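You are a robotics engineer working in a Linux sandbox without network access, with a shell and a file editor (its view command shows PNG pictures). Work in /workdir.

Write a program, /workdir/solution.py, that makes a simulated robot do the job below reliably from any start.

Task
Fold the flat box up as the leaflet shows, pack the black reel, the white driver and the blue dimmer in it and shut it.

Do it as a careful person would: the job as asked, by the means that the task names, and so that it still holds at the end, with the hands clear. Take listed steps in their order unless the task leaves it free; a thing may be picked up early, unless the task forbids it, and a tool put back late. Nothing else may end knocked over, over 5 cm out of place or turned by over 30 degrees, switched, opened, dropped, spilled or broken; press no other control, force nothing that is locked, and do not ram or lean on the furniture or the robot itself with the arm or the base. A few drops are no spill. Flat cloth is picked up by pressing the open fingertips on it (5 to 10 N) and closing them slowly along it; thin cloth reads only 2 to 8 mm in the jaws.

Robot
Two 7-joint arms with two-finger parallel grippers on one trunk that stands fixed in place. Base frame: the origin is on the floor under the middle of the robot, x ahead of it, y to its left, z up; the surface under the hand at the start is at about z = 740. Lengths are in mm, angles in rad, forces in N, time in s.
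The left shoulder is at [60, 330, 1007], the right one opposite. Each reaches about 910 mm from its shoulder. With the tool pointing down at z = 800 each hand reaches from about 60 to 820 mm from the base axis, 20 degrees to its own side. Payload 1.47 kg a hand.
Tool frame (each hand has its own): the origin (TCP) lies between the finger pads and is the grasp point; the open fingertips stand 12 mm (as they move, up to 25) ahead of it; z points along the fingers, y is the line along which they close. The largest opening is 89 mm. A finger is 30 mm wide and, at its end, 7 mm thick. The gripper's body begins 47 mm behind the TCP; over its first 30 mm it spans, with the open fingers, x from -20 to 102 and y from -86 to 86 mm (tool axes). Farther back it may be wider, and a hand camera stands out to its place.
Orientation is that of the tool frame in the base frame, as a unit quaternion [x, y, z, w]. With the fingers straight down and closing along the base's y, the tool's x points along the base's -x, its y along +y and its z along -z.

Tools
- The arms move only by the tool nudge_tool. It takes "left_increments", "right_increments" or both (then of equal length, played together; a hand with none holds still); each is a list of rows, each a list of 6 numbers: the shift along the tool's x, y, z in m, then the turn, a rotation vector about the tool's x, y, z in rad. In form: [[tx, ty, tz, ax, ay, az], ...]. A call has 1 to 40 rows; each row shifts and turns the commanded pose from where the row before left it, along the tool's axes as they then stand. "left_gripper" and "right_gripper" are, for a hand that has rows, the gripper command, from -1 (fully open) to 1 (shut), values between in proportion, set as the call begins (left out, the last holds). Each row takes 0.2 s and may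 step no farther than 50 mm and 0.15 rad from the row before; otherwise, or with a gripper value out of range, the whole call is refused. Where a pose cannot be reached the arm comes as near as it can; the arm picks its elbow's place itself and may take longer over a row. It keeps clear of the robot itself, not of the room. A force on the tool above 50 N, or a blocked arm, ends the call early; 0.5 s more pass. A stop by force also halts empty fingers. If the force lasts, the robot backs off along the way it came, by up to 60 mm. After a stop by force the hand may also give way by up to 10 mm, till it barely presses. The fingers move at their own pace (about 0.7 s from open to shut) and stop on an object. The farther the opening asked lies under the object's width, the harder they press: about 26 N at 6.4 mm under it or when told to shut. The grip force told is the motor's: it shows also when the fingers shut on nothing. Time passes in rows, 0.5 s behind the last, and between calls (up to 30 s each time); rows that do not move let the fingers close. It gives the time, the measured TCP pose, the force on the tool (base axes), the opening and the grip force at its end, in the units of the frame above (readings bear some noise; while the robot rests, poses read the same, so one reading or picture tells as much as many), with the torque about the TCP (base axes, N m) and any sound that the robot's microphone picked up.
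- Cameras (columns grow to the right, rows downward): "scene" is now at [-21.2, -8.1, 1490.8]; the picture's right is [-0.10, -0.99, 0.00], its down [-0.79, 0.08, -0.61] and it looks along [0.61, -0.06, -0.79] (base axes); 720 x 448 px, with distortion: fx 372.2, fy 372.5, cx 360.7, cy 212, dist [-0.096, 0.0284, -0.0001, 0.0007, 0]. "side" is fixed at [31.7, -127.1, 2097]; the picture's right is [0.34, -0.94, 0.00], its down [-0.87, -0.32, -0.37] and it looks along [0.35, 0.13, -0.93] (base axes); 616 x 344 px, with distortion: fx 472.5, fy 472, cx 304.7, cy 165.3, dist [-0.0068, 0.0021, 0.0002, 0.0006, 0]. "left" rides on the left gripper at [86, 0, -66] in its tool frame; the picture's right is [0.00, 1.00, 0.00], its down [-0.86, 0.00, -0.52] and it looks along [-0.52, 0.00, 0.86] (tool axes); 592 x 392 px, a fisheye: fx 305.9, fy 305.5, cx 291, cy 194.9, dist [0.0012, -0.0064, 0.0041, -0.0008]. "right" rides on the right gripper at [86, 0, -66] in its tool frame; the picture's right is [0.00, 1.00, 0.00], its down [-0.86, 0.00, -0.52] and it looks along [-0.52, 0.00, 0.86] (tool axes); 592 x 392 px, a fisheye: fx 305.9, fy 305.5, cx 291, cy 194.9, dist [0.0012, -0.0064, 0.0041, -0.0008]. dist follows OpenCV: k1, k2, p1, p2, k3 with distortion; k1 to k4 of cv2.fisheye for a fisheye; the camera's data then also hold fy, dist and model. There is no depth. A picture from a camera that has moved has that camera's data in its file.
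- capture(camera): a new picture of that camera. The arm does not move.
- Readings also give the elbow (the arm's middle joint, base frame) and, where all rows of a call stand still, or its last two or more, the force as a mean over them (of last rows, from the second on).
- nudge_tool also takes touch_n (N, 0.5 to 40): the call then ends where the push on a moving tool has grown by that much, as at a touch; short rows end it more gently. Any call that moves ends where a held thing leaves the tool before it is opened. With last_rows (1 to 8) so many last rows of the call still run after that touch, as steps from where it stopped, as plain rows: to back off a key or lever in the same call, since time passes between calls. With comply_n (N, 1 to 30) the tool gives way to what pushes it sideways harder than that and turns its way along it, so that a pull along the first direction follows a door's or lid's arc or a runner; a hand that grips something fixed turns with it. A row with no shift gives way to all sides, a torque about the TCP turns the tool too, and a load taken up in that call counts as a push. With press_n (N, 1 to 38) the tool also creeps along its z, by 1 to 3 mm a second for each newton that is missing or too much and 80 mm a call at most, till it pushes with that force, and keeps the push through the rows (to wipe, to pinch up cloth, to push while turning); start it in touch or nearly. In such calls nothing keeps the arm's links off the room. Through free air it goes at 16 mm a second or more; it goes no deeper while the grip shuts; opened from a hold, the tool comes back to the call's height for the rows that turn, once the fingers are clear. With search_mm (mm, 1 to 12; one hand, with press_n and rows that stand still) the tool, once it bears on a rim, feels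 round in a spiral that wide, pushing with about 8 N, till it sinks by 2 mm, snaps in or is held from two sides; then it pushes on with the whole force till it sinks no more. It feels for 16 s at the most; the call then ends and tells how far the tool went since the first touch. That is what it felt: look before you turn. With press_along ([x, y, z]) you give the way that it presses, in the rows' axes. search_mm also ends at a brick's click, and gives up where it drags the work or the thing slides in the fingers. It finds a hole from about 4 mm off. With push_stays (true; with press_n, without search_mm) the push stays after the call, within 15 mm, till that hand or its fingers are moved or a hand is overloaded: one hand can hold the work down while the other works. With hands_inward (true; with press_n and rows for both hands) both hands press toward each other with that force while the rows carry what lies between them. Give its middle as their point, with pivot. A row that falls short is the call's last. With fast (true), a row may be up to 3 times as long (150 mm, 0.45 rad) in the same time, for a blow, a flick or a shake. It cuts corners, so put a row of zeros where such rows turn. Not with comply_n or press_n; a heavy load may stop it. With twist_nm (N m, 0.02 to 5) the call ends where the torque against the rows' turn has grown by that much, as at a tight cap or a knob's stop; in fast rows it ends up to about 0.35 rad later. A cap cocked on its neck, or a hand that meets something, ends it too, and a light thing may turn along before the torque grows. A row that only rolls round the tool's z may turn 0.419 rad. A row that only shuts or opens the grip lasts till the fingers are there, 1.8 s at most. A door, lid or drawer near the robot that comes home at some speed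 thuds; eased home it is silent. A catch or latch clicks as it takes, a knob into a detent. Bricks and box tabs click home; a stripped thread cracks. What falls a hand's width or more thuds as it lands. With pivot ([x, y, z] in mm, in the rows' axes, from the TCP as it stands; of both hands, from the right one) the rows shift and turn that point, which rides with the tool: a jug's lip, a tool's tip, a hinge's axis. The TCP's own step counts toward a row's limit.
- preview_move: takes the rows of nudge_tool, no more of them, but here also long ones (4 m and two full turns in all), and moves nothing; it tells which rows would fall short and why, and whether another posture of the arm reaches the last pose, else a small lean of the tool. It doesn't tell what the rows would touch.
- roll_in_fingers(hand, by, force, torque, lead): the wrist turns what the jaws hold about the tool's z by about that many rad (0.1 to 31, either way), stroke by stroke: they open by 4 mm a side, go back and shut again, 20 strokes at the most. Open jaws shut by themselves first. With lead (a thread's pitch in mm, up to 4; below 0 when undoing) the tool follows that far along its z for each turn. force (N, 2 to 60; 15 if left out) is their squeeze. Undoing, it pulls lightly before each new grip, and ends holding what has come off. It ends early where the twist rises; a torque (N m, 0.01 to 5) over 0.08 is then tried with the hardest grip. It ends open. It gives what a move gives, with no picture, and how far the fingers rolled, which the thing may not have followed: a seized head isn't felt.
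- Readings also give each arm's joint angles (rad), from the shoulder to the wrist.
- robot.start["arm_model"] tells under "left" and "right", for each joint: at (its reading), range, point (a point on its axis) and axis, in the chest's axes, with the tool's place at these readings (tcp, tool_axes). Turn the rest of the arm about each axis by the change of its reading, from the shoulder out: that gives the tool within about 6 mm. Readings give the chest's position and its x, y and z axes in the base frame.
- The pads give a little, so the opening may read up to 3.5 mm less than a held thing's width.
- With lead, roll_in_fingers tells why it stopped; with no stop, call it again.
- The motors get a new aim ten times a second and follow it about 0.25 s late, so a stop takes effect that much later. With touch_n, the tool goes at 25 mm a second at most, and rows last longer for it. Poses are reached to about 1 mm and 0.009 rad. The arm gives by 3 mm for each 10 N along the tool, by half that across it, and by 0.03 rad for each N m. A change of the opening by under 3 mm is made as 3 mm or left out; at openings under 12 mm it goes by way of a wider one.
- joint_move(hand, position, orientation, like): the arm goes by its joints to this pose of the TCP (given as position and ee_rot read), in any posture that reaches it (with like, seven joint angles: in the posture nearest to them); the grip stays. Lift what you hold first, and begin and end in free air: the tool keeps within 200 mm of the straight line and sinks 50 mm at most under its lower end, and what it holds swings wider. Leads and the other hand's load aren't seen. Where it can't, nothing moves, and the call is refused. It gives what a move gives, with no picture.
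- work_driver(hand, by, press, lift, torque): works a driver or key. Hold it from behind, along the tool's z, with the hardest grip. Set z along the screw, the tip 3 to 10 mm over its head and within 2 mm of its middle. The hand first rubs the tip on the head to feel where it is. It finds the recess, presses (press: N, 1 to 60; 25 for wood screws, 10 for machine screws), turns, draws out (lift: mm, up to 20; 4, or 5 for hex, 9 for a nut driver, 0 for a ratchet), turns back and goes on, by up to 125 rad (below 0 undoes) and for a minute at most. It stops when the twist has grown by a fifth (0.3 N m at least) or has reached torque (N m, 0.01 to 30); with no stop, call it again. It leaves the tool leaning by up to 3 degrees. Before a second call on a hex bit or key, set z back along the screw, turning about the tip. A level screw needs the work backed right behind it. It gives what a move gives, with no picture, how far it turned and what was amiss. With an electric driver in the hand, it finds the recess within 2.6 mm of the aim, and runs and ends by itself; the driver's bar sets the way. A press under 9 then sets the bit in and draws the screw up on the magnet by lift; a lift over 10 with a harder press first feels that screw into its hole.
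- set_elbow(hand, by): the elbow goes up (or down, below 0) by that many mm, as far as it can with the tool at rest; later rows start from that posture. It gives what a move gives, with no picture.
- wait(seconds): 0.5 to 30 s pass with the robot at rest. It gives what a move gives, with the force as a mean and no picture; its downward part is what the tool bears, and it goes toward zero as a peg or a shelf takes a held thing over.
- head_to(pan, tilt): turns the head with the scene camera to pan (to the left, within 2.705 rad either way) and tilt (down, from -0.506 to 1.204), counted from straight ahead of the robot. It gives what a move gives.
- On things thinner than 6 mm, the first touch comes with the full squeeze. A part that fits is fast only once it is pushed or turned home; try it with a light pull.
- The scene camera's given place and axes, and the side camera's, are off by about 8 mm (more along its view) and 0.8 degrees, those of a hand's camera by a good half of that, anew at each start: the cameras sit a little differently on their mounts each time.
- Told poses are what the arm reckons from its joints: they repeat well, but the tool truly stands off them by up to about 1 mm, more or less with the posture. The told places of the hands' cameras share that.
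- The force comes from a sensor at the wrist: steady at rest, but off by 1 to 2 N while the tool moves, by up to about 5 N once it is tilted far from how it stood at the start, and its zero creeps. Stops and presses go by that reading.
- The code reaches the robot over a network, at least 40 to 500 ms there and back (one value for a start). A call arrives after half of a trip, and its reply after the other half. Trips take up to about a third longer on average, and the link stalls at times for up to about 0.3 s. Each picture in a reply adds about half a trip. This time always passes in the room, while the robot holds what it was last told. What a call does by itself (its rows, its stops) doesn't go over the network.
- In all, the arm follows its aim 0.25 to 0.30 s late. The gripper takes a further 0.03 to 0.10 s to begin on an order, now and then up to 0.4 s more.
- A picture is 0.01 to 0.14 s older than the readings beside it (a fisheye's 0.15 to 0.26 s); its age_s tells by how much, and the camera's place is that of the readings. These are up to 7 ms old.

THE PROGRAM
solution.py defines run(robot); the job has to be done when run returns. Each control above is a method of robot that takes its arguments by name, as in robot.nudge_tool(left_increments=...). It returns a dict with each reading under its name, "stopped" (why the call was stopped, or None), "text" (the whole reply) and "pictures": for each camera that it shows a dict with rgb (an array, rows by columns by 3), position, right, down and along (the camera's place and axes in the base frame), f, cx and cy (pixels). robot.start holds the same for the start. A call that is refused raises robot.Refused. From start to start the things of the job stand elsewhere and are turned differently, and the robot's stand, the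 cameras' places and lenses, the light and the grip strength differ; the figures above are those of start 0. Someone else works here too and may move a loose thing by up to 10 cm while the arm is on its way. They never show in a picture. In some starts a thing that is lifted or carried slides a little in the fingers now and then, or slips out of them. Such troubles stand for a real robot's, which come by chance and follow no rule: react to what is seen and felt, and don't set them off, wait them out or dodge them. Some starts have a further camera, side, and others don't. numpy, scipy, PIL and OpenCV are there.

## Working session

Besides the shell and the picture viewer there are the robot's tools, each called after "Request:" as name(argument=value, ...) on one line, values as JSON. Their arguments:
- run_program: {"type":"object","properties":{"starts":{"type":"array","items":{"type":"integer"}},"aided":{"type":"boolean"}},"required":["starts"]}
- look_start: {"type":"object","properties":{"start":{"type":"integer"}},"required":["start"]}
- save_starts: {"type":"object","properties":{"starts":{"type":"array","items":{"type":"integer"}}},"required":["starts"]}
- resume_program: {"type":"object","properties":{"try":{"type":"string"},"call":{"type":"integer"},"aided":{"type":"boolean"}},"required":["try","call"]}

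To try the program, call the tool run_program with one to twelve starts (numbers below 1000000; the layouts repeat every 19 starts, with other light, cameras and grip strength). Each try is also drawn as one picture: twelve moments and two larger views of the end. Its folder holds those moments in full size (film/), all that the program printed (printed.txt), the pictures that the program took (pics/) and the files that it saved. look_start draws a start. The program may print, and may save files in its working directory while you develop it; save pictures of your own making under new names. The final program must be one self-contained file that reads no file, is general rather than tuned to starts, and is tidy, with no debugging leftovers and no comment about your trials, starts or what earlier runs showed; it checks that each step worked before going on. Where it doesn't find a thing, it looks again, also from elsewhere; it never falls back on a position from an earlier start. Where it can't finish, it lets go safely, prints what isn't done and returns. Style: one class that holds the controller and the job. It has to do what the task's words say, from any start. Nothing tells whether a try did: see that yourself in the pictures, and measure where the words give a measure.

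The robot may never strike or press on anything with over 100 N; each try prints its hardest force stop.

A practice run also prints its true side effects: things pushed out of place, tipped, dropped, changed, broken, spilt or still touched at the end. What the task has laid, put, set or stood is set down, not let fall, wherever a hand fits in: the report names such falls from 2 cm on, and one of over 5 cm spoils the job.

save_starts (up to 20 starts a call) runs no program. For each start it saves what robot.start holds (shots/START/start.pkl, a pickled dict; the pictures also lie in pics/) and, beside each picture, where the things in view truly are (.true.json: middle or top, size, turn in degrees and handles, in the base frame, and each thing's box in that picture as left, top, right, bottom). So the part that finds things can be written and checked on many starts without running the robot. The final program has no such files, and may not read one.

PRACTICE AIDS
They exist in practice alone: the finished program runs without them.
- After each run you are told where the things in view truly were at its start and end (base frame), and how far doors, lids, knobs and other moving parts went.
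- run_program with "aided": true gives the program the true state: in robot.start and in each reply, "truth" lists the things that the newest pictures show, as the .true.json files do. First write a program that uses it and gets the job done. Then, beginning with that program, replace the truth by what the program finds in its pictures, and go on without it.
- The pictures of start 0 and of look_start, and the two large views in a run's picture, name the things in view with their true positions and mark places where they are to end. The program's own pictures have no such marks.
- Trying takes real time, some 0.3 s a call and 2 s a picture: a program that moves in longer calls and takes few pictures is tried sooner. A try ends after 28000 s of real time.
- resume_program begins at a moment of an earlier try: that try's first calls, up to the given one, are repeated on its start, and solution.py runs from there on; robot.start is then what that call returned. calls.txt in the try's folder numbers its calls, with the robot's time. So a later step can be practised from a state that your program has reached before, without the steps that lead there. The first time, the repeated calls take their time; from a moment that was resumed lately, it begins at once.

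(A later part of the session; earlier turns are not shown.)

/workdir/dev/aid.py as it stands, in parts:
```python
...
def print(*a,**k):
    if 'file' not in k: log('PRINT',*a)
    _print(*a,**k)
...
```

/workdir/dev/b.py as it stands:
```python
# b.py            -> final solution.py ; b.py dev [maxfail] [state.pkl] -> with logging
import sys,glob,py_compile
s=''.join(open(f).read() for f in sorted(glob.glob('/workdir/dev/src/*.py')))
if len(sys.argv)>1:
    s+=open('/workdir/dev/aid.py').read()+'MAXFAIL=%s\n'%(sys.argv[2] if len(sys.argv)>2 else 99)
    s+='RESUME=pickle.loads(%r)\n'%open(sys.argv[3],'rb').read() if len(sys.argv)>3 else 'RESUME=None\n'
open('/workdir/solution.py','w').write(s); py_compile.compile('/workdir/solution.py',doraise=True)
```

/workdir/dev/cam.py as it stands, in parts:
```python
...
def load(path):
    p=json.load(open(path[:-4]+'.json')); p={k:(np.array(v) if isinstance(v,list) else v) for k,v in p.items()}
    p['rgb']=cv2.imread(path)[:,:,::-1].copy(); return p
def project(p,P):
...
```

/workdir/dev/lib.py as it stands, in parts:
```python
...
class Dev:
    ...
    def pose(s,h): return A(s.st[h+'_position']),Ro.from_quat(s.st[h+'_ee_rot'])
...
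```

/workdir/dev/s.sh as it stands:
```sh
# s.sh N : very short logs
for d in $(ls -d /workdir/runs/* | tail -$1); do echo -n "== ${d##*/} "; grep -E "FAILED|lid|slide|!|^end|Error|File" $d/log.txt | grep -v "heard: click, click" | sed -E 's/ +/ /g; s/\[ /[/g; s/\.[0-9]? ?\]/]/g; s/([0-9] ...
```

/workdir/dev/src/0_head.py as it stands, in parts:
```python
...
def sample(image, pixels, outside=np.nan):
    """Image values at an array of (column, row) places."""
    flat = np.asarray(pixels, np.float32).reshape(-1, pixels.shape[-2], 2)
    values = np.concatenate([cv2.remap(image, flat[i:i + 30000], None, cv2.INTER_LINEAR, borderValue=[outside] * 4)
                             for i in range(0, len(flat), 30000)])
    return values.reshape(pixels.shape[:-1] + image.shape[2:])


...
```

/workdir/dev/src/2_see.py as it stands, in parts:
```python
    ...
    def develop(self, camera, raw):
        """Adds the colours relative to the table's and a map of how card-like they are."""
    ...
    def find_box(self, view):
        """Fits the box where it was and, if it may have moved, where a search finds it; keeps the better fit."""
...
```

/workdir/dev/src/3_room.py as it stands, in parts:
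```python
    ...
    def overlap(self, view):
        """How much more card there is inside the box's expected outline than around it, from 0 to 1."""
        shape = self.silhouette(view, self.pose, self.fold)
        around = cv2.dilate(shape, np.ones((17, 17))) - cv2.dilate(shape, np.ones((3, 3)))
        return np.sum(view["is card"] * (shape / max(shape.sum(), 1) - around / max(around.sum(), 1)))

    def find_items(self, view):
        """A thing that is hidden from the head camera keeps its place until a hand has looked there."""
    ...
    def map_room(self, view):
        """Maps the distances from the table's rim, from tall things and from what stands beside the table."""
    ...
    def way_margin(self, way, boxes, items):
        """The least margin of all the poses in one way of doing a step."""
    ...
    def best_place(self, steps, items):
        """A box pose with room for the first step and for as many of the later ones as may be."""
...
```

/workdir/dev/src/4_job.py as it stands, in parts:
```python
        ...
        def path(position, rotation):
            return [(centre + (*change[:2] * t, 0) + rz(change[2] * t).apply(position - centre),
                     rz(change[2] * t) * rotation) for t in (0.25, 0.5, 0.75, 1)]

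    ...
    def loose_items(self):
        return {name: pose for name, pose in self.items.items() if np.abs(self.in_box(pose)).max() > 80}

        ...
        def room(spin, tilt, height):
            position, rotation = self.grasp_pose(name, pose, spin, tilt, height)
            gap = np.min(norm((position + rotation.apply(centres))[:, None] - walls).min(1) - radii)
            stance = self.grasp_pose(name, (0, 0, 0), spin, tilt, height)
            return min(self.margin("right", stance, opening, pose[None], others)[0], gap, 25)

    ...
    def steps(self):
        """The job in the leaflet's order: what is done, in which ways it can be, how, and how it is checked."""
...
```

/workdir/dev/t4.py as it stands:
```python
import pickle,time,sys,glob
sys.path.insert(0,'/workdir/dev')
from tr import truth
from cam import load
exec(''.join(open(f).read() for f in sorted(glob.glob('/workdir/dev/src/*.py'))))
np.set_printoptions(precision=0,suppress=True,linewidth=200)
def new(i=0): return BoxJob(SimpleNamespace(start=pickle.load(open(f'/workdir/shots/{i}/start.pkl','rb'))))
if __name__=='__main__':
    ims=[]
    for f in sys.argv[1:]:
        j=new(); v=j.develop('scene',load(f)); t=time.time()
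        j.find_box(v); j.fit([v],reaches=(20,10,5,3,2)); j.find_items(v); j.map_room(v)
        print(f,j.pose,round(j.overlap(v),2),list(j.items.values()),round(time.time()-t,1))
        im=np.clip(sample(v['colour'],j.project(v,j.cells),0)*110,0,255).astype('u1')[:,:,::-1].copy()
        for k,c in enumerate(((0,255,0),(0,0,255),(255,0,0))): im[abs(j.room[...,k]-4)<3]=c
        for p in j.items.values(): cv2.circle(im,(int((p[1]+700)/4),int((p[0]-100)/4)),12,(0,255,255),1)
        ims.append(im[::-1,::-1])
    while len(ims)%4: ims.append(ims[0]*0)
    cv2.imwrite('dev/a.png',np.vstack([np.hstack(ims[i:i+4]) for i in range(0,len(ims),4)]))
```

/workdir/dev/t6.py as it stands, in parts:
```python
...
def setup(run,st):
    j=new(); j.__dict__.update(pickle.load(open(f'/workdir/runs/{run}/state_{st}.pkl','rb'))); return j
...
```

```bash
cd /workdir && python3 dev/b.py dev 3; awk '$1>=243 && $1<=247' runs/049_start67/full.txt | cut -c1-150; grep -A3 "! 245" runs/049_start67/full.txt | cut -c1-220; awk '$1>=256 && $1<=280' runs/049_start67/full.txt | cut -c1-150; grep -E " (roll_front|swing_up) " runs/049_start69/full.txt | head -24 | cut -c1-160 | sed -E 's/L\[[^w]*w0.0//'
```

```text
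243 rise  L[ 1.4 45.8  4.6] F[ 1.9  0.5 -6.2] w0.0 R[  0.4 -78.5 116. ] F[0.2 0.  0.4] w0.0 
244 rise  L[  0.9  46.4 118.3] F[0.1 0.  0.6] w0.0 R[  0.5 -78.5 115.9] F[0.2 0.1 0.5] w0.0 
245 travel  
246 park  
247 park  
  ! 245 ['right hand out of reach, approached as far as the arm can: row 12 (row 12: joint 6, 7 at its end (1 is at the shoulder); short by 27.0 mm and 0.105 ra']
245 travel  
   J r [ -34.   41.   99.   91.  139.  -95. -175.] [491. 108. -85.] e147.6
   J l [-28. -22.   7. 118.  10.  89. -92.] [490. 108. 113.] e93.1
256 track  L[-140.2  244.   110. ] F[-0. -0. -0.] w45.5 R[ 30.5 190.4 107.6] F[0.1 0.2 0.1] w0.0 
256 TRACK [ 0.8 -1.2 -0. ] [-0.3 -1.2 -0.3]
257 press  L[-140.   243.8  110.2] F[-0.1 -0.   0.2] w45.5 R[ 30.5 192.2  10.2] F[ 0.1  0.2 -0.2] w0.0 
258 press  L[-140.   243.8  110.2] F[ 0.  -0.2  0.1] w45.5 R[ 29.5 192.4   4.1] F[ 0.7 -0.2 -3.4] w0.0 
259 press  L[-140.   243.7  110.3] F[ 0.  -0.1 -0. ] w45.5 R[ 29.8 193.    3.7] F[ 0.7  2.  -7.3] w0.0 [405. 171. -12.]
260 press  L[-140.1  243.7  110.3] F[-0.1 -0.1 -0. ] w45.5 R[ 29.8 193.2   3.5] F[ 0.7  1.8 -9.9] w0.0 
261 press  L[-140.1  243.6  110.4] F[ 0.1 -0.1 -0. ] w45.5 R[ 29.8 193.1   3.4] F[  1.7   4.4 -13.1] w0.0 
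262 press  L[-140.1  243.6  110.4] F[ 0.  -0.2  0.1] w45.5 R[ 29.9 193.3   3.4] F[  0.7   2.7 -14.2] w0.0 
263 press  L[-140.1  243.6  110.4] F[ 0.1 -0.1  0.1] w45.5 R[ 29.9 193.3   3.2] F[  1.3   2.1 -15.8] w0.0 
264 press  L[-140.2  243.6  110.5] F[ 0.  -0.1 -0.1] w45.5 R[ 29.8 193.2   3.1] F[  1.1   3.7 -18.9] w0.0 
265 get_under  L[-140.7  243.3    4.2] F[ 0.  -0.1 -0. ] w45.5 R[ 29.8 193.2   3.1] F[  1.1   3.6 -18.7] w0.0 
266 get_under  L[-139.6  244.7    0.1] F[ 0.6  0.6 -2.9] w45.5 R[ 29.8 193.2   3.1] F[  1.    3.5 -18.7] w0.0 
267 get_under  L[-133.8  244.6    0.3] F[ 4.9 -1.5 -1.8] w46.0 R[ 29.8 193.2   3.1] F[  1.1   3.6 -18.8] w0.0 
268 get_under  L[-133.7  244.4    0.4] F[ 8.2 -2.7 -2.9] w46.4 R[ 29.8 193.2   3.1] F[  1.    3.5 -18.7] w0.0 
269 get_under  L[-131.9  244.     2.8] F[ 6.  -2.3 -0.1] w46.0 R[ 30.9 193.5   2.8] F[  0.6   2.8 -18.5] w0.0 NWg=6 [405. 172. -13.]
270 get_under  L[-133.2  240.7    4.1] F[ 6.1 -1.7  1.6] w45.1 R[ 31.2 193.5   2.8] F[  0.4   2.7 -18.5] w0.0 NWg=5
271 swing_up  L[-89.8 243.1  22.2] F[-0.1 -0.2 -0.1] w45.5 R[ 34.  193.1   3.1] F[ -3.    0.6 -17.3] w0.0 NWg=0 [407. 171. -13.]
272 crease_upright  L[-64.4 242.9  10.1] F[ 0.  -0.2  0.1] w45.5 R[ 34.  193.1   3.1] F[ -2.6   0.8 -17.2] w0.0 
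273 crease_upright  L[-64.5 242.9  10.1] F[ 0.1 -0.2 -0. ] w45.5 R[ 34.  193.1   3.1] F[ -2.9   0.6 -17.1] w0.0 
274 crease_upright  L[-116.6  243.   109.7] F[-0.1 -0.2 -0. ] w45.5 R[ 34.  193.1   3.1] F[ -2.8   0.6 -17.2] w0.0 
275 rise  L[-116.5  243.1  109.4] F[-0.1 -0.   0.1] w45.5 R[ 33.6 192.8   4.3] F[ 0.3  0.3 -2.3] w0.0 
276 rise  L[-116.5  243.1  109.4] F[ 0.  -0.2 -0.1] w45.5 R[ 33.3 191.8 118.3] F[0.1 0.3 0.1] w0.0 [407. 170. -13.]
277 travel  
278 survey  
279 travel  L[ -9.4 233.3 172.6] F[ 0.1 -0.2  0.1] w88.9 
280 look_down  L[ -9.4 233.3 172.6] F[-0. -0. -0.] w88.9 
58 swing_up   R[-96.7 -33.2  30.8] F[ 5.4  0.2 -2.5] w50.4 NS=86 [481.  97.  18.]
101 swing_up  L[99.1 34.7 33.6] F[-5.  -0.4 -2.7] w49.6 R[-30.4 -19.    4.3] F[  1.3   0.  -28.9] w0.0 FS=85 [409.  85.  13.]
220 swing_up   R[  0.5 -99.4  76.8] F[ 0.2  1.5 -1.1] w70.5 FW=84 WT=14 IW=5
221 roll_front   R[   0.3 -169.5   91.1] F[-0.  -0.2 -0. ] w69.9 FW=41 WT=8 IW=1
222 roll_front   R[  -0.1 -169.1  146.7] F[-0.3 -0.   0.4] w69.9 
224 roll_front   R[  -0.8 -198.4   36.2] F[-0.2  0.2 -0.3] w40.1 
225 roll_front   R[   1.  -103.9   63.8] F[-0.1  1.3 -1. ] w40.5 FW=84 WT=11 IW=3
226 roll_front   R[  0.7 -78.8  58.8] F[ 1.4  3.8 -3.2] w40.9 FW=91 WT=28 IW=12
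227 roll_front   R[  1.1 -66.6  37.5] F[ 1.6  0.7 -4. ] w42.4 WT=86 IW=30
228 roll_front   R[  1.2 -66.4  29. ] F[ 1.   1.3 -6.4] w44.1 WT=98
229 roll_front   R[  1.9 -69.7  22.1] F[ 1.9  1.4 -8.8] w37.6 WT=99 IW=52
230 roll_front   R[  1.9 -70.5  20.1] F[  4.5   1.1 -14.9] w36.5 FFE=91 IW=58 NFE=91
231 roll_front   R[  2.  -69.7  18.2] F[  7.2   1.9 -21.7] w38.8 FFE=90 NFE=90
232 roll_front   R[  2.1 -70.1  18.3] F[  5.2  -1.5 -18.8] w38.4 FW=90 FFE=90 IW=59
233 roll_front   R[  2.2 -70.7  18.4] F[  3.2  -6.5 -14.5] w37.6 FW=89 WT=98 IW=60
234 roll_front   R[  2.2 -70.8  18.5] F[  3.5 -11.  -15.7] w37.6 
235 roll_front   R[  2.3 -71.   18.5] F[  1.6 -11.9 -11.5] w37.6 IW=61
236 roll_front   R[  2.2 -72.2  21.1] F[  1.  -10.  -12.8] w34.0 
237 roll_front   R[  2.4 -74.8  25.1] F[  3.6  -6.7 -18.5] w27.9 
238 roll_front   R[  2.5 -77.7  25.2] F[  2.7  -8.1 -15.8] w19.2 WT=97
239 roll_front   R[  2.6 -77.9  25.2] F[ -0.2 -12.1 -10.1] w19.2 IW=63 [410.  84.  13.]
240 roll_front   R[  2.6 -78.4  25.5] F[ -0.7 -12.6  -7.8] w18.8 WT=96
241 roll_front   R[  2.9 -77.9  25.2] F[ 12.8   9.9 -33.3] w19.2 WT=94 IW=66 [411.  84.  13.]
242 roll_front   R[  2.3 -77.8  26.1] F[ 1.  -2.1 -0.9] w30.4 WT=92 IW=56
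```

Request:
run_program(starts=[61,60], aided=true)

```text
start 61: the program ran to its end; ended at 154 s after 53 calls; force stops 0; side effects: none; picture: runs/050_start61/film.png
truly, at the start (base frame, mm): flat box middle [425.0, 66.0, 741.0], turned 21.0 degrees; black reel middle [376.0, -230.0, 748.0], turned -141.0 degrees; flat box inside top [425.0, 67.0, 743.0], turned 21.0 degrees; white driver middle [691.0, -87.0, 749.0], turned 136.0 degrees; blue dimmer middle [582.0, -162.0, 749.0], turned 121.0 degrees; flat box back wall middle [386.0, 170.0, 741.0], turned to -0.0 degrees (shut 90.0, open 0.0); flat box left side middle [326.0, 28.0, 741.0], turned to 0.0 degrees (shut 90.0, open 0.0); flat box left back ear middle [287.0, 132.0, 741.0], turned to 0.0 degrees (shut 90.0, open 0.0); flat box inner wall middle [484.0, -90.0, 741.0], turned to 0.0 degrees (shut 90.0, open 0.0); flat box right side middle [525.0, 103.0, 741.0], turned to 0.0 degrees (shut 90.0, open 0.0); flat box right back ear middle [485.0, 207.0, 741.0], turned to 0.0 degrees (shut 90.0, open 0.0); flat box front wall middle [465.0, -38.0, 741.0], turned to -0.0 degrees (shut 90.0, open 0.0); flat box wall top middle [474.0, -64.0, 741.0], turned to -0.0 degrees (shut 90.0, open 0.0); flat box left front ear middle [366.0, -77.0, 741.0], turned to -0.0 degrees (shut 90.0, open 0.0); flat box lid middle [348.0, 269.0, 741.0], turned to 0.0 degrees (shut 90.0, open 0.0); flat box left lid wing middle [258.0, 238.0, 741.0], turned to 0.0 degrees (shut 90.0, open 0.0)
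truly, at the end (base frame, mm): flat box middle [425.0, 66.0, 741.0], turned 21.0 degrees; black reel middle [376.0, -230.0, 748.0], turned -141.0 degrees; flat box inside top [425.0, 67.0, 743.0], turned 21.0 degrees; white driver middle [691.0, -87.0, 749.0], turned 136.0 degrees; blue dimmer middle [583.0, -413.0, 749.0], turned 180.0 degrees; flat box back wall middle [386.0, 170.0, 741.0], turned to -0.0 degrees (shut 90.0, open 0.0); flat box right side middle [525.0, 103.0, 741.0], turned to 0.0 degrees (shut 90.0, open 0.0); flat box right back ear middle [485.0, 207.0, 741.0], turned to 0.0 degrees (shut 90.0, open 0.0); flat box left side middle [326.0, 28.0, 741.0], turned to 0.0 degrees (shut 90.0, open 0.0); flat box left back ear middle [287.0, 132.0, 741.0], turned to 0.0 degrees (shut 90.0, open 0.0); flat box front wall middle [465.0, -38.0, 741.0], turned to -0.0 degrees (shut 90.0, open 0.0); flat box lid middle [348.0, 269.0, 741.0], turned to 0.0 degrees (shut 90.0, open 0.0); flat box right front ear middle [564.0, -2.0, 741.0], turned to -0.0 degrees (shut 90.0, open 0.0); flat box wall top middle [474.0, -64.0, 741.0], turned to -0.0 degrees (shut 90.0, open 0.0); flat box right lid wing middle [437.0, 306.0, 741.0], turned to 0.0 degrees (shut 90.0, open 0.0); flat box left front ear middle [366.0, -77.0, 741.0], turned to -0.0 degrees (shut 90.0, open 0.0)
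truly, parts that move: flat box back wall turns from 90 (shut) to 0 (open) degrees: -0 at the start, -0 to -0 on the way, -0 at the end; flat box left side turns from 90 (shut) to 0 (open) degrees: 0 at the start, 0 to 0 on the way, 0 at the end; flat box left back ear turns from 90 (shut) to 0 (open) degrees: 0 at the start, 0 to 0 on the way, 0 at the end; flat box inner wall turns from 90 (shut) to 0 (open) degrees: 0 at the start, 0 to 0 on the way, 0 at the end; flat box right side turns from 90 (shut) to 0 (open) degrees: 0 at the start, 0 to 0 on the way, 0 at the end; flat box right back ear turns from 90 (shut) to 0 (open) degrees: 0 at the start, 0 to 0 on the way, 0 at the end; flat box front wall turns from 90 (shut) to 0 (open) degrees: -0 at the start, -0 to -0 on the way, -0 at the end; flat box wall top turns from 90 (shut) to 0 (open) degrees: -0 at the start, -0 to -0 on the way, -0 at the end
While trying to fold up the near side: there is no room for the hands
While trying to fold up the near side: there is no room for the hands
While trying to fold up the near side: there is no room for the hands
While trying to fold up the near side: there is no room for the hands

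start 60: the program ran to its end; ended at 1247 s after 536 calls; force stops 0; side effects: none; picture: runs/050_start60/film.png
truly, at the start (base frame, mm): flat box middle [585.0, -3.0, 741.0], turned 2.0 degrees; black reel middle [512.0, -359.0, 748.0], turned -20.0 degrees; flat box inside top [585.0, -1.0, 743.0], turned 2.0 degrees; white driver middle [634.0, -277.0, 749.0], turned 106.0 degrees; blue dimmer middle [721.0, -249.0, 749.0], turned 7.0 degrees; flat box left back ear middle [474.0, 103.0, 741.0], turned to 0.0 degrees (shut 90.0, open 0.0); flat box left side middle [479.0, -7.0, 741.0], turned to 0.0 degrees (shut 90.0, open 0.0); flat box back wall middle [580.0, 108.0, 741.0], turned to -0.0 degrees (shut 90.0, open 0.0); flat box left lid wing middle [480.0, 213.0, 741.0], turned to 0.0 degrees (shut 90.0, open 0.0); flat box lid middle [576.0, 214.0, 741.0], turned to 0.0 degrees (shut 90.0, open 0.0); flat box left front ear middle [483.0, -120.0, 741.0], turned to -0.0 degrees (shut 90.0, open 0.0); flat box inner wall middle [591.0, -169.0, 741.0], turned to 0.0 degrees (shut 90.0, open 0.0); flat box front wall middle [589.0, -114.0, 741.0], turned to -0.0 degrees (shut 90.0, open 0.0); flat box wall top middle [590.0, -142.0, 741.0], turned to -0.0 degrees (shut 90.0, open 0.0); flat box right back ear middle [686.0, 112.0, 741.0], turned to 0.0 degrees (shut 90.0, open 0.0); flat box right side middle [691.0, 1.0, 741.0], turned to 0.0 degrees (shut 90.0, open 0.0)
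truly, at the end (base frame, mm): flat box middle [483.0, -15.0, 741.0], turned 0.0 degrees; black reel middle [452.0, 7.0, 751.0], turned -19.0 degrees; flat box inside top [483.0, -14.0, 743.0], turned 0.0 degrees; white driver middle [484.0, -54.0, 752.0], turned -180.0 degrees; blue dimmer middle [516.0, 9.0, 752.0], turned 0.0 degrees; flat box wall top middle [484.0, -99.0, 791.0], turned to 89.2 degrees (shut 90.0, open 0.0); flat box lid flap middle [484.0, -91.0, 768.0], turned to 86.3 degrees (shut 90.0, open 0.0); flat box front wall middle [484.0, -102.0, 766.0], turned to 89.4 degrees (shut 90.0, open 0.0); flat box inner wall middle [484.0, -95.0, 766.0], turned to 90.0 degrees (shut 90.0, open 0.0); flat box lid middle [483.0, -8.0, 789.0], turned to 93.4 degrees (shut 90.0, open 0.0); flat box left front ear middle [432.0, -99.0, 766.0], turned to 89.6 degrees (shut 90.0, open 0.0); flat box right front ear middle [535.0, -99.0, 765.0], turned to 89.6 degrees (shut 90.0, open 0.0); flat box left lid wing middle [408.0, -12.0, 770.0], turned to 95.9 degrees (shut 90.0, open 0.0); flat box right lid wing middle [559.0, -11.0, 770.0], turned to 94.7 degrees (shut 90.0, open 0.0); flat box left side middle [402.0, -16.0, 766.0], turned to 90.6 degrees (shut 90.0, open 0.0); flat box right side middle [564.0, -15.0, 766.0], turned to 91.5 degrees (shut 90.0, open 0.0)
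truly, parts that move: flat box left back ear turns from 90 (shut) to 0 (open) degrees: 0 at the start, -69.5 to 163.1 on the way, 89.5 at the end; flat box left side turns from 90 (shut) to 0 (open) degrees: 0 at the start, 0 to 158 on the way, 90.6 at the end; flat box back wall turns from 90 (shut) to 0 (open) degrees: -0 at the start, -0.8 to 90.6 on the way, 87.5 at the end; flat box left lid wing turns from 90 (shut) to 0 (open) degrees: 0 at the start, 0 to 162.7 on the way, 95.9 at the end; flat box lid turns from 90 (shut) to 0 (open) degrees: 0 at the start, 0 to 93.4 on the way, 93.4 at the end; flat box left front ear turns from 90 (shut) to 0 (open) degrees: -0 at the start, -69.6 to 161.4 on the way, 89.6 at the end; flat box inner wall turns from 90 (shut) to 0 (open) degrees: 0 at the start, 0 to 109 on the way, 90 at the end; flat box front wall turns from 90 (shut) to 0 (open) degrees: -0 at the start, -0 to 90.6 on the way, 89.4 at the end
While trying to shut the lid: the box is no longer where it was
```

```bash
cd /workdir && sh dev/s.sh 2; grep TRACK runs/050_start60/full.txt | tail -3; cat > /tmp/a.py <<'EOF'
import sys,os,re; sys.path.insert(0,'/workdir/dev')
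from t6 import *
run='050_start61'
st=sorted(int(f.split('_')[-1][:-4]) for f in glob.glob(f'/workdir/runs/{run}/state_*'))[-1]
j=setup(run,st); f=sorted(glob.glob(f'/workdir/runs/{run}/pics/*scene.png'))[-1]
v=j.develop('scene',load(f)); v=j.develop('scene',load(f)); j.find_box(v); j.find_items(v); j.map_room(v); print(j.pose,j.items,j.overlap(v))
S=[s for s in j.steps() if s.ways]
print([j.way_margin(w,j.pose[None],j.loose_items()) for w in S[0].ways],j.best_place(S,j.loose_items()),j.best_place(S,{}))
im=np.clip(sample(v['colour'],j.project(v,j.cells),0)*110,0,255).astype('u1')[:,:,::-1].copy()
for k,c in enumerate(((0,255,0),(0,0,255),(255,0,0))): im[abs(j.room[...,k]-4)<3]=c
im=cv2.resize(im[::-1,::-1],None,fx=448/225,fy=448/225)
cv2.imwrite('/workdir/dev/a.png',np.hstack([v['rgb'][:,:,::-1],im]))
EOF
python3 /tmp/a.py
```

```text
== 050_start60 59 slide [588 -4 3] -> [500 -4 -6]|250-281 wing FAILED NWg87/91|308 slide [503 -9 -7] -> [479 -9 0]|347-375 flap FAILED F17/44|492-525 lid FAILED BW95/88 L83/93 F64/86|PRINT While trying to shut the lid: the box is no longer where it was|525-536 lid FAILED BW81/88 L97/93|end 1246 elbow -423 (1, 62, -486)|
== 050_start61 24-41 side FAILED |41-45 side FAILED |45-49 side FAILED |49-53 side FAILED |end 153 elbow -398 (3, 40, -438)|
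484 TRACK [ 2.1 -4.5 -0.1] [ 0.6 -5.4  0.2]
498 TRACK [ 2.1 -5.3 -0.2] [ 0.4 -1.3  0.4]
531 TRACK [1.7 5.9 0.3] [ 0.1 -1.4  0.3]
[425.3  65.7  20.9] {'black reel': array([ 378., -230.,    0.]), 'white driver': array([689., -86., 136.]), 'blue dimmer': array([ 582., -410.,  176.])} 0.922153
[array([5.3]), array([-14.5]), array([5.3]), array([-14.5])] (array([457.3,  65.7,  18. ]), np.float64(19.303465351940066)) (array([457.3,  65.7,  18. ]), np.float64(21.0))
```

View /workdir/dev/a.png

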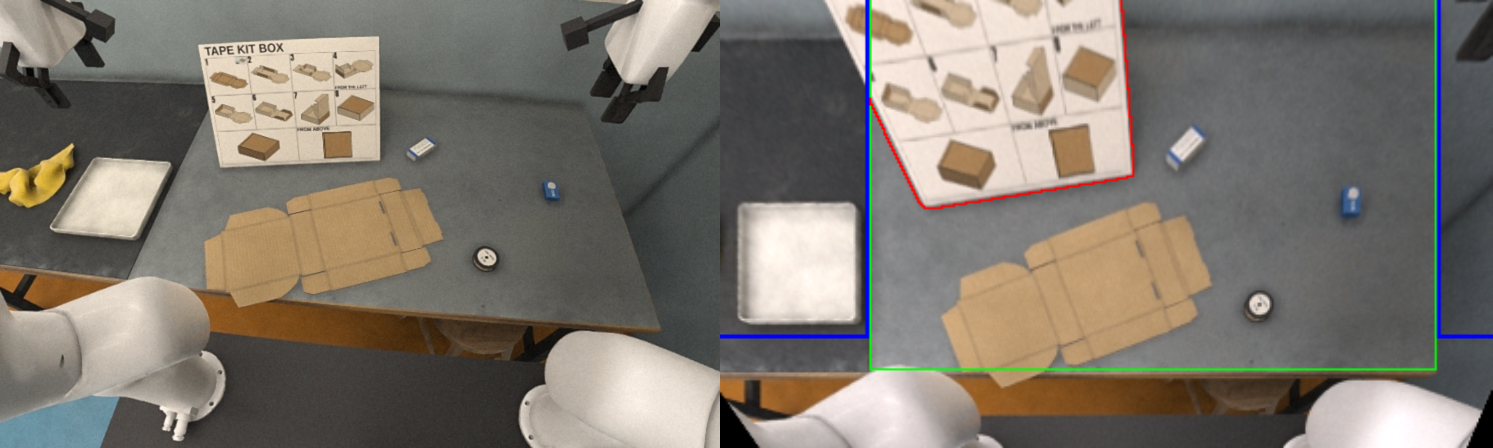

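```bash
cd /workdir && cat > /tmp/a.py <<'EOF'
import sys,os,re; sys.path.insert(0,'/workdir/dev')
from t6 import *
run='050_start61'
j=setup(run,24); S=[s for s in j.steps() if s.ways]; ims=[]
for f in sorted(glob.glob(f'/workdir/runs/{run}/pics/*scene.png'))[2:]:
    v=j.develop('scene',load(f)); j.find_box(v); j.find_items(v); j.map_room(v)
    print(f[-13:],j.pose,j.grey['scene'],round(j.overlap(v),2),[j.way_margin(w,j.pose[None],j.loose_items())[0].round() for w in S[0].ways],j.cells[j.room[...,0]>0][:,0].min(),j.cells[j.room[...,1]<0][:,0].min(),len(j.items))
for st in (24,41,45): 
    d=pickle.load(open(f'/workdir/runs/{run}/state_{st}.pkl','rb')); print(d['pose'],d['grey']['scene'],d['items'],{k:round(v) for k,v in d['fold'].items() if abs(v)>.5})
EOF
python3 /tmp/a.py
```

```text
031_scene.png [425.4  65.7  20.9] [101.8 101.2  95.4] 0.92 [np.float64(5.0), np.float64(-14.0), np.float64(5.0), np.float64(-14.0)] 256.0 584.0 3
032_scene.png [425.4  65.7  20.9] [94.7 95.  89.6] 0.93 [np.float64(5.0), np.float64(-14.0), np.float64(5.0), np.float64(-14.0)] 256.0 580.0 3
052_scene.png [425.4  65.7  20.9] [91.9 92.3 87.2] 0.93 [np.float64(-23.0), np.float64(-14.0), np.float64(-23.0), np.float64(-14.0)] 256.0 256.0 3Traceback (most recent call last):
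  File "/tmp/a.py", line 7, in <module>
    print(f[-13:],j.pose,j.grey['scene'],round(j.overlap(v),2),[j.way_margin(w,j.pose[None],j.loose_items())[0].round() for w in S[0].ways],j.cells[j.room[...,0]>0][:,0].min(),j.cells[j.room[...,1]<0][:,0].min(),len(j.items))
                                                                                                                                                                                ~~~~~~~~~~~~~~~~~~~~~~~~~~~~~~~~~^^
    return umr_minimum(a, axis, None, out, keepdims, initial, where)
ValueError: zero-size array to reduction operation minimum which has no identity
```

```bash
cd /workdir && cat > /tmp/a.py <<'EOF'
import sys,os,re; sys.path.insert(0,'/workdir/dev')
from t6 import *
run='050_start61'
j=setup(run,24); ims=[]
for f in sorted(glob.glob(f'/workdir/runs/{run}/pics/*scene.png'))[2:7]:
    v=j.develop('scene',load(f)); j.find_box(v); j.find_items(v); j.map_room(v); print(f[-13:],j.grey['scene'],v['rgb'].mean())
    im=np.clip(sample(v['colour'],j.project(v,j.cells),0)*110,0,255).astype('u1')[:,:,::-1].copy()
    for k,c in enumerate(((0,255,0),(0,0,255),(255,0,0))): im[abs(j.room[...,k]-4)<3]=c
    ims.append(im[::-1,::-1])
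cv2.imwrite('/workdir/dev/a.png',np.hstack(ims[1:]))
EOF
python3 /tmp/a.py; grep -n "^3[5-9]\|^40" runs/050_start61/full.txt | cut -c1-80
```

```text
031_scene.png [101.8 101.2  95.4] 110.57044994212963
032_scene.png [94.7 95.  89.6] 110.56158130787037
052_scene.png [91.9 92.3 87.2] 111.51390025628307
057_scene.png [90.8 91.1 86.3] 111.56136842757937
062_scene.png [88.6 89.2 84.3] 111.62885871362434
48:35 set_down  R[ -24.9 -502.4    3.1] F[-0.4  0.  -0. ] w34.0 mmer[ 583 -413  
49:36 set_down  R[ -24.9 -502.3    4.4] F[-0.3  0.1  0.1] w46.6 
50:37 rise  R[ -25.2 -501.6  117. ] F[-0.2  0.2  0.2] w47.4 
51:38 travel  
53:39 survey  
55:40 travel  L[ 15.1  41.6 173.3] F[-0.6  1.1 -0. ] w88.8 
```

View /workdir/dev/a.png

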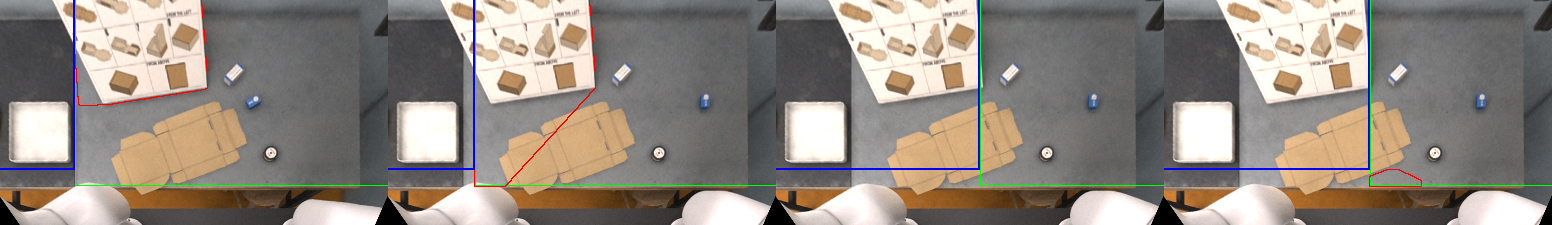

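Request:
save_starts(starts=[61,95,96,97,98,99,100,101,102,103,104,105,106,107,108,109,110,111,112,113])

```text
shots/61: start.pkl, pics/000_scene.true.json, pics/000_right.true.json, pics/000_left.true.json, pics/000_side.true.json
shots/95: start.pkl, pics/000_scene.true.json, pics/000_right.true.json, pics/000_left.true.json, pics/000_side.true.json
shots/96: start.pkl, pics/000_scene.true.json, pics/000_right.true.json, pics/000_left.true.json, pics/000_side.true.json
shots/97: start.pkl, pics/000_scene.true.json, pics/000_right.true.json, pics/000_left.true.json, pics/000_side.true.json
shots/98: start.pkl, pics/000_scene.true.json, pics/000_right.true.json, pics/000_left.true.json, pics/000_side.true.json
shots/99: start.pkl, pics/000_scene.true.json, pics/000_right.true.json, pics/000_left.true.json, pics/000_side.true.json
shots/100: start.pkl, pics/000_scene.true.json, pics/000_right.true.json, pics/000_left.true.json, pics/000_side.true.json
shots/101: start.pkl, pics/000_scene.true.json, pics/000_right.true.json, pics/000_left.true.json, pics/000_side.true.json
shots/102: start.pkl, pics/000_scene.true.json, pics/000_right.true.json, pics/000_left.true.json, pics/000_side.true.json
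shots/103: start.pkl, pics/000_scene.true.json, pics/000_right.true.json, pics/000_left.true.json, pics/000_side.true.json
shots/104: start.pkl, pics/000_scene.true.json, pics/000_right.true.json, pics/000_left.true.json, pics/000_side.true.json
shots/105: start.pkl, pics/000_scene.true.json, pics/000_right.true.json, pics/000_left.true.json, pics/000_side.true.json
shots/106: start.pkl, pics/000_scene.true.json, pics/000_right.true.json, pics/000_left.true.json, pics/000_side.true.json
shots/107: start.pkl, pics/000_scene.true.json, pics/000_right.true.json, pics/000_left.true.json, pics/000_side.true.json
shots/108: start.pkl, pics/000_scene.true.json, pics/000_right.true.json, pics/000_left.true.json, pics/000_side.true.json
shots/109: start.pkl, pics/000_scene.true.json, pics/000_right.true.json, pics/000_left.true.json, pics/000_side.true.json
shots/110: start.pkl, pics/000_scene.true.json, pics/000_right.true.json, pics/000_left.true.json, pics/000_side.true.json
shots/111: start.pkl, pics/000_scene.true.json, pics/000_right.true.json, pics/000_left.true.json, pics/000_side.true.json
shots/112: start.pkl, pics/000_scene.true.json, pics/000_right.true.json, pics/000_left.true.json, pics/000_side.true.json
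shots/113: start.pkl, pics/000_scene.true.json, pics/000_right.true.json, pics/000_left.true.json, pics/000_side.true.json
```

```bash
cd /workdir; ls shots | tr '\n' ' '; cat dev/tr.py
```

```text
0 1 10 100 101 102 103 104 105 106 107 108 109 11 110 111 112 113 12 13 14 15 16 17 18 2 3 4 5 6 61 7 8 9 95 96 97 98 99 import json,glob,numpy as np,pickle
def truth(i):
    T={}
    for f in sorted(glob.glob(f'/workdir/shots/{i}/pics/*.true.json')):
        for t in json.load(open(f))['things']: T[t['name']]=t
    return T
if __name__=='__main__':
    names=set()
    for i in range(19):
        T=truth(i); names|=set(T)
        s=pickle.load(open(f'/workdir/shots/{i}/start.pkl','rb'))
        print(i,*[(T[n]['centre'],T[n]['yaw']) for n in ['flat box','black reel','white driver','blue dimmer']],T['flat box']['size'],T['black reel']['size'],T['white driver']['size'],T['blue dimmer']['size'],s['chest position'])
    print(names)
    acc={}
    for i in range(19):
        T=truth(i); c=np.array(T['flat box']['centre']); 
        a=np.radians(T['flat box']['yaw'])
        R=np.array([[np.cos(a),np.sin(a),0],[-np.sin(a),np.cos(a),0],[0,0,1]])
        for n,t in T.items():
            if 'pivot' in t:
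                acc.setdefault(n,[]).append(np.r_[R@(t['centre']-c),R@(t['pivot']-c),R@t['axis'],R@(t['handles'][0]-c) if 'handles' in t else [0,0,0],t['shut_open']])
    np.set_printoptions(precision=1,suppress=True,linewidth=200)
    for n,v in acc.items(): print(n.ljust(28),len(v),np.mean(v,0),np.std(v,0).max().round(1))
```

```bash
cd /workdir && cat > /tmp/a.py <<'EOF'
import sys,os,re; sys.path.insert(0,'/workdir/dev')
from t6 import *
ims=[]
for k in [61]+list(range(95,114)):
    j=new(k); v=j.develop('scene',load(f'/workdir/shots/{k}/pics/000_scene.png'))
    c=sample(cv2.GaussianBlur(v['colour'],(0,0),.7),j.project(v,j.cells),0.01)
    g=np.clip((np.log2(c[...,1])+1.2)/2.6*255,0,255).astype('u1')
    im=cv2.applyColorMap(g,cv2.COLORMAP_TURBO)[::-1,::-1].copy(); cv2.putText(im,f'{k} {j.grey["scene"][1]:.0f}',(5,215),0,.6,(255,255,255),2); ims.append(cv2.resize(im,None,fx=.8,fy=.8))
bar=cv2.applyColorMap(np.tile(np.linspace(0,255,ims[0].shape[1]*5).astype('u1'),(22,1)),cv2.COLORMAP_TURBO)
for t in (.5,.6,.72,.85,1,1.15,1.3,1.5,1.75,2,2.4): cv2.putText(bar,str(t),(int((np.log2(t)+1.2)/2.6*bar.shape[1])-10,16),0,.5,(255,255,255),2)
cv2.imwrite('/workdir/dev/a.png',np.vstack([np.hstack(ims[i:i+5]) for i in range(0,20,5)]+[bar]))
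EOF
python3 /tmp/a.py
```

```text
(no output)
```

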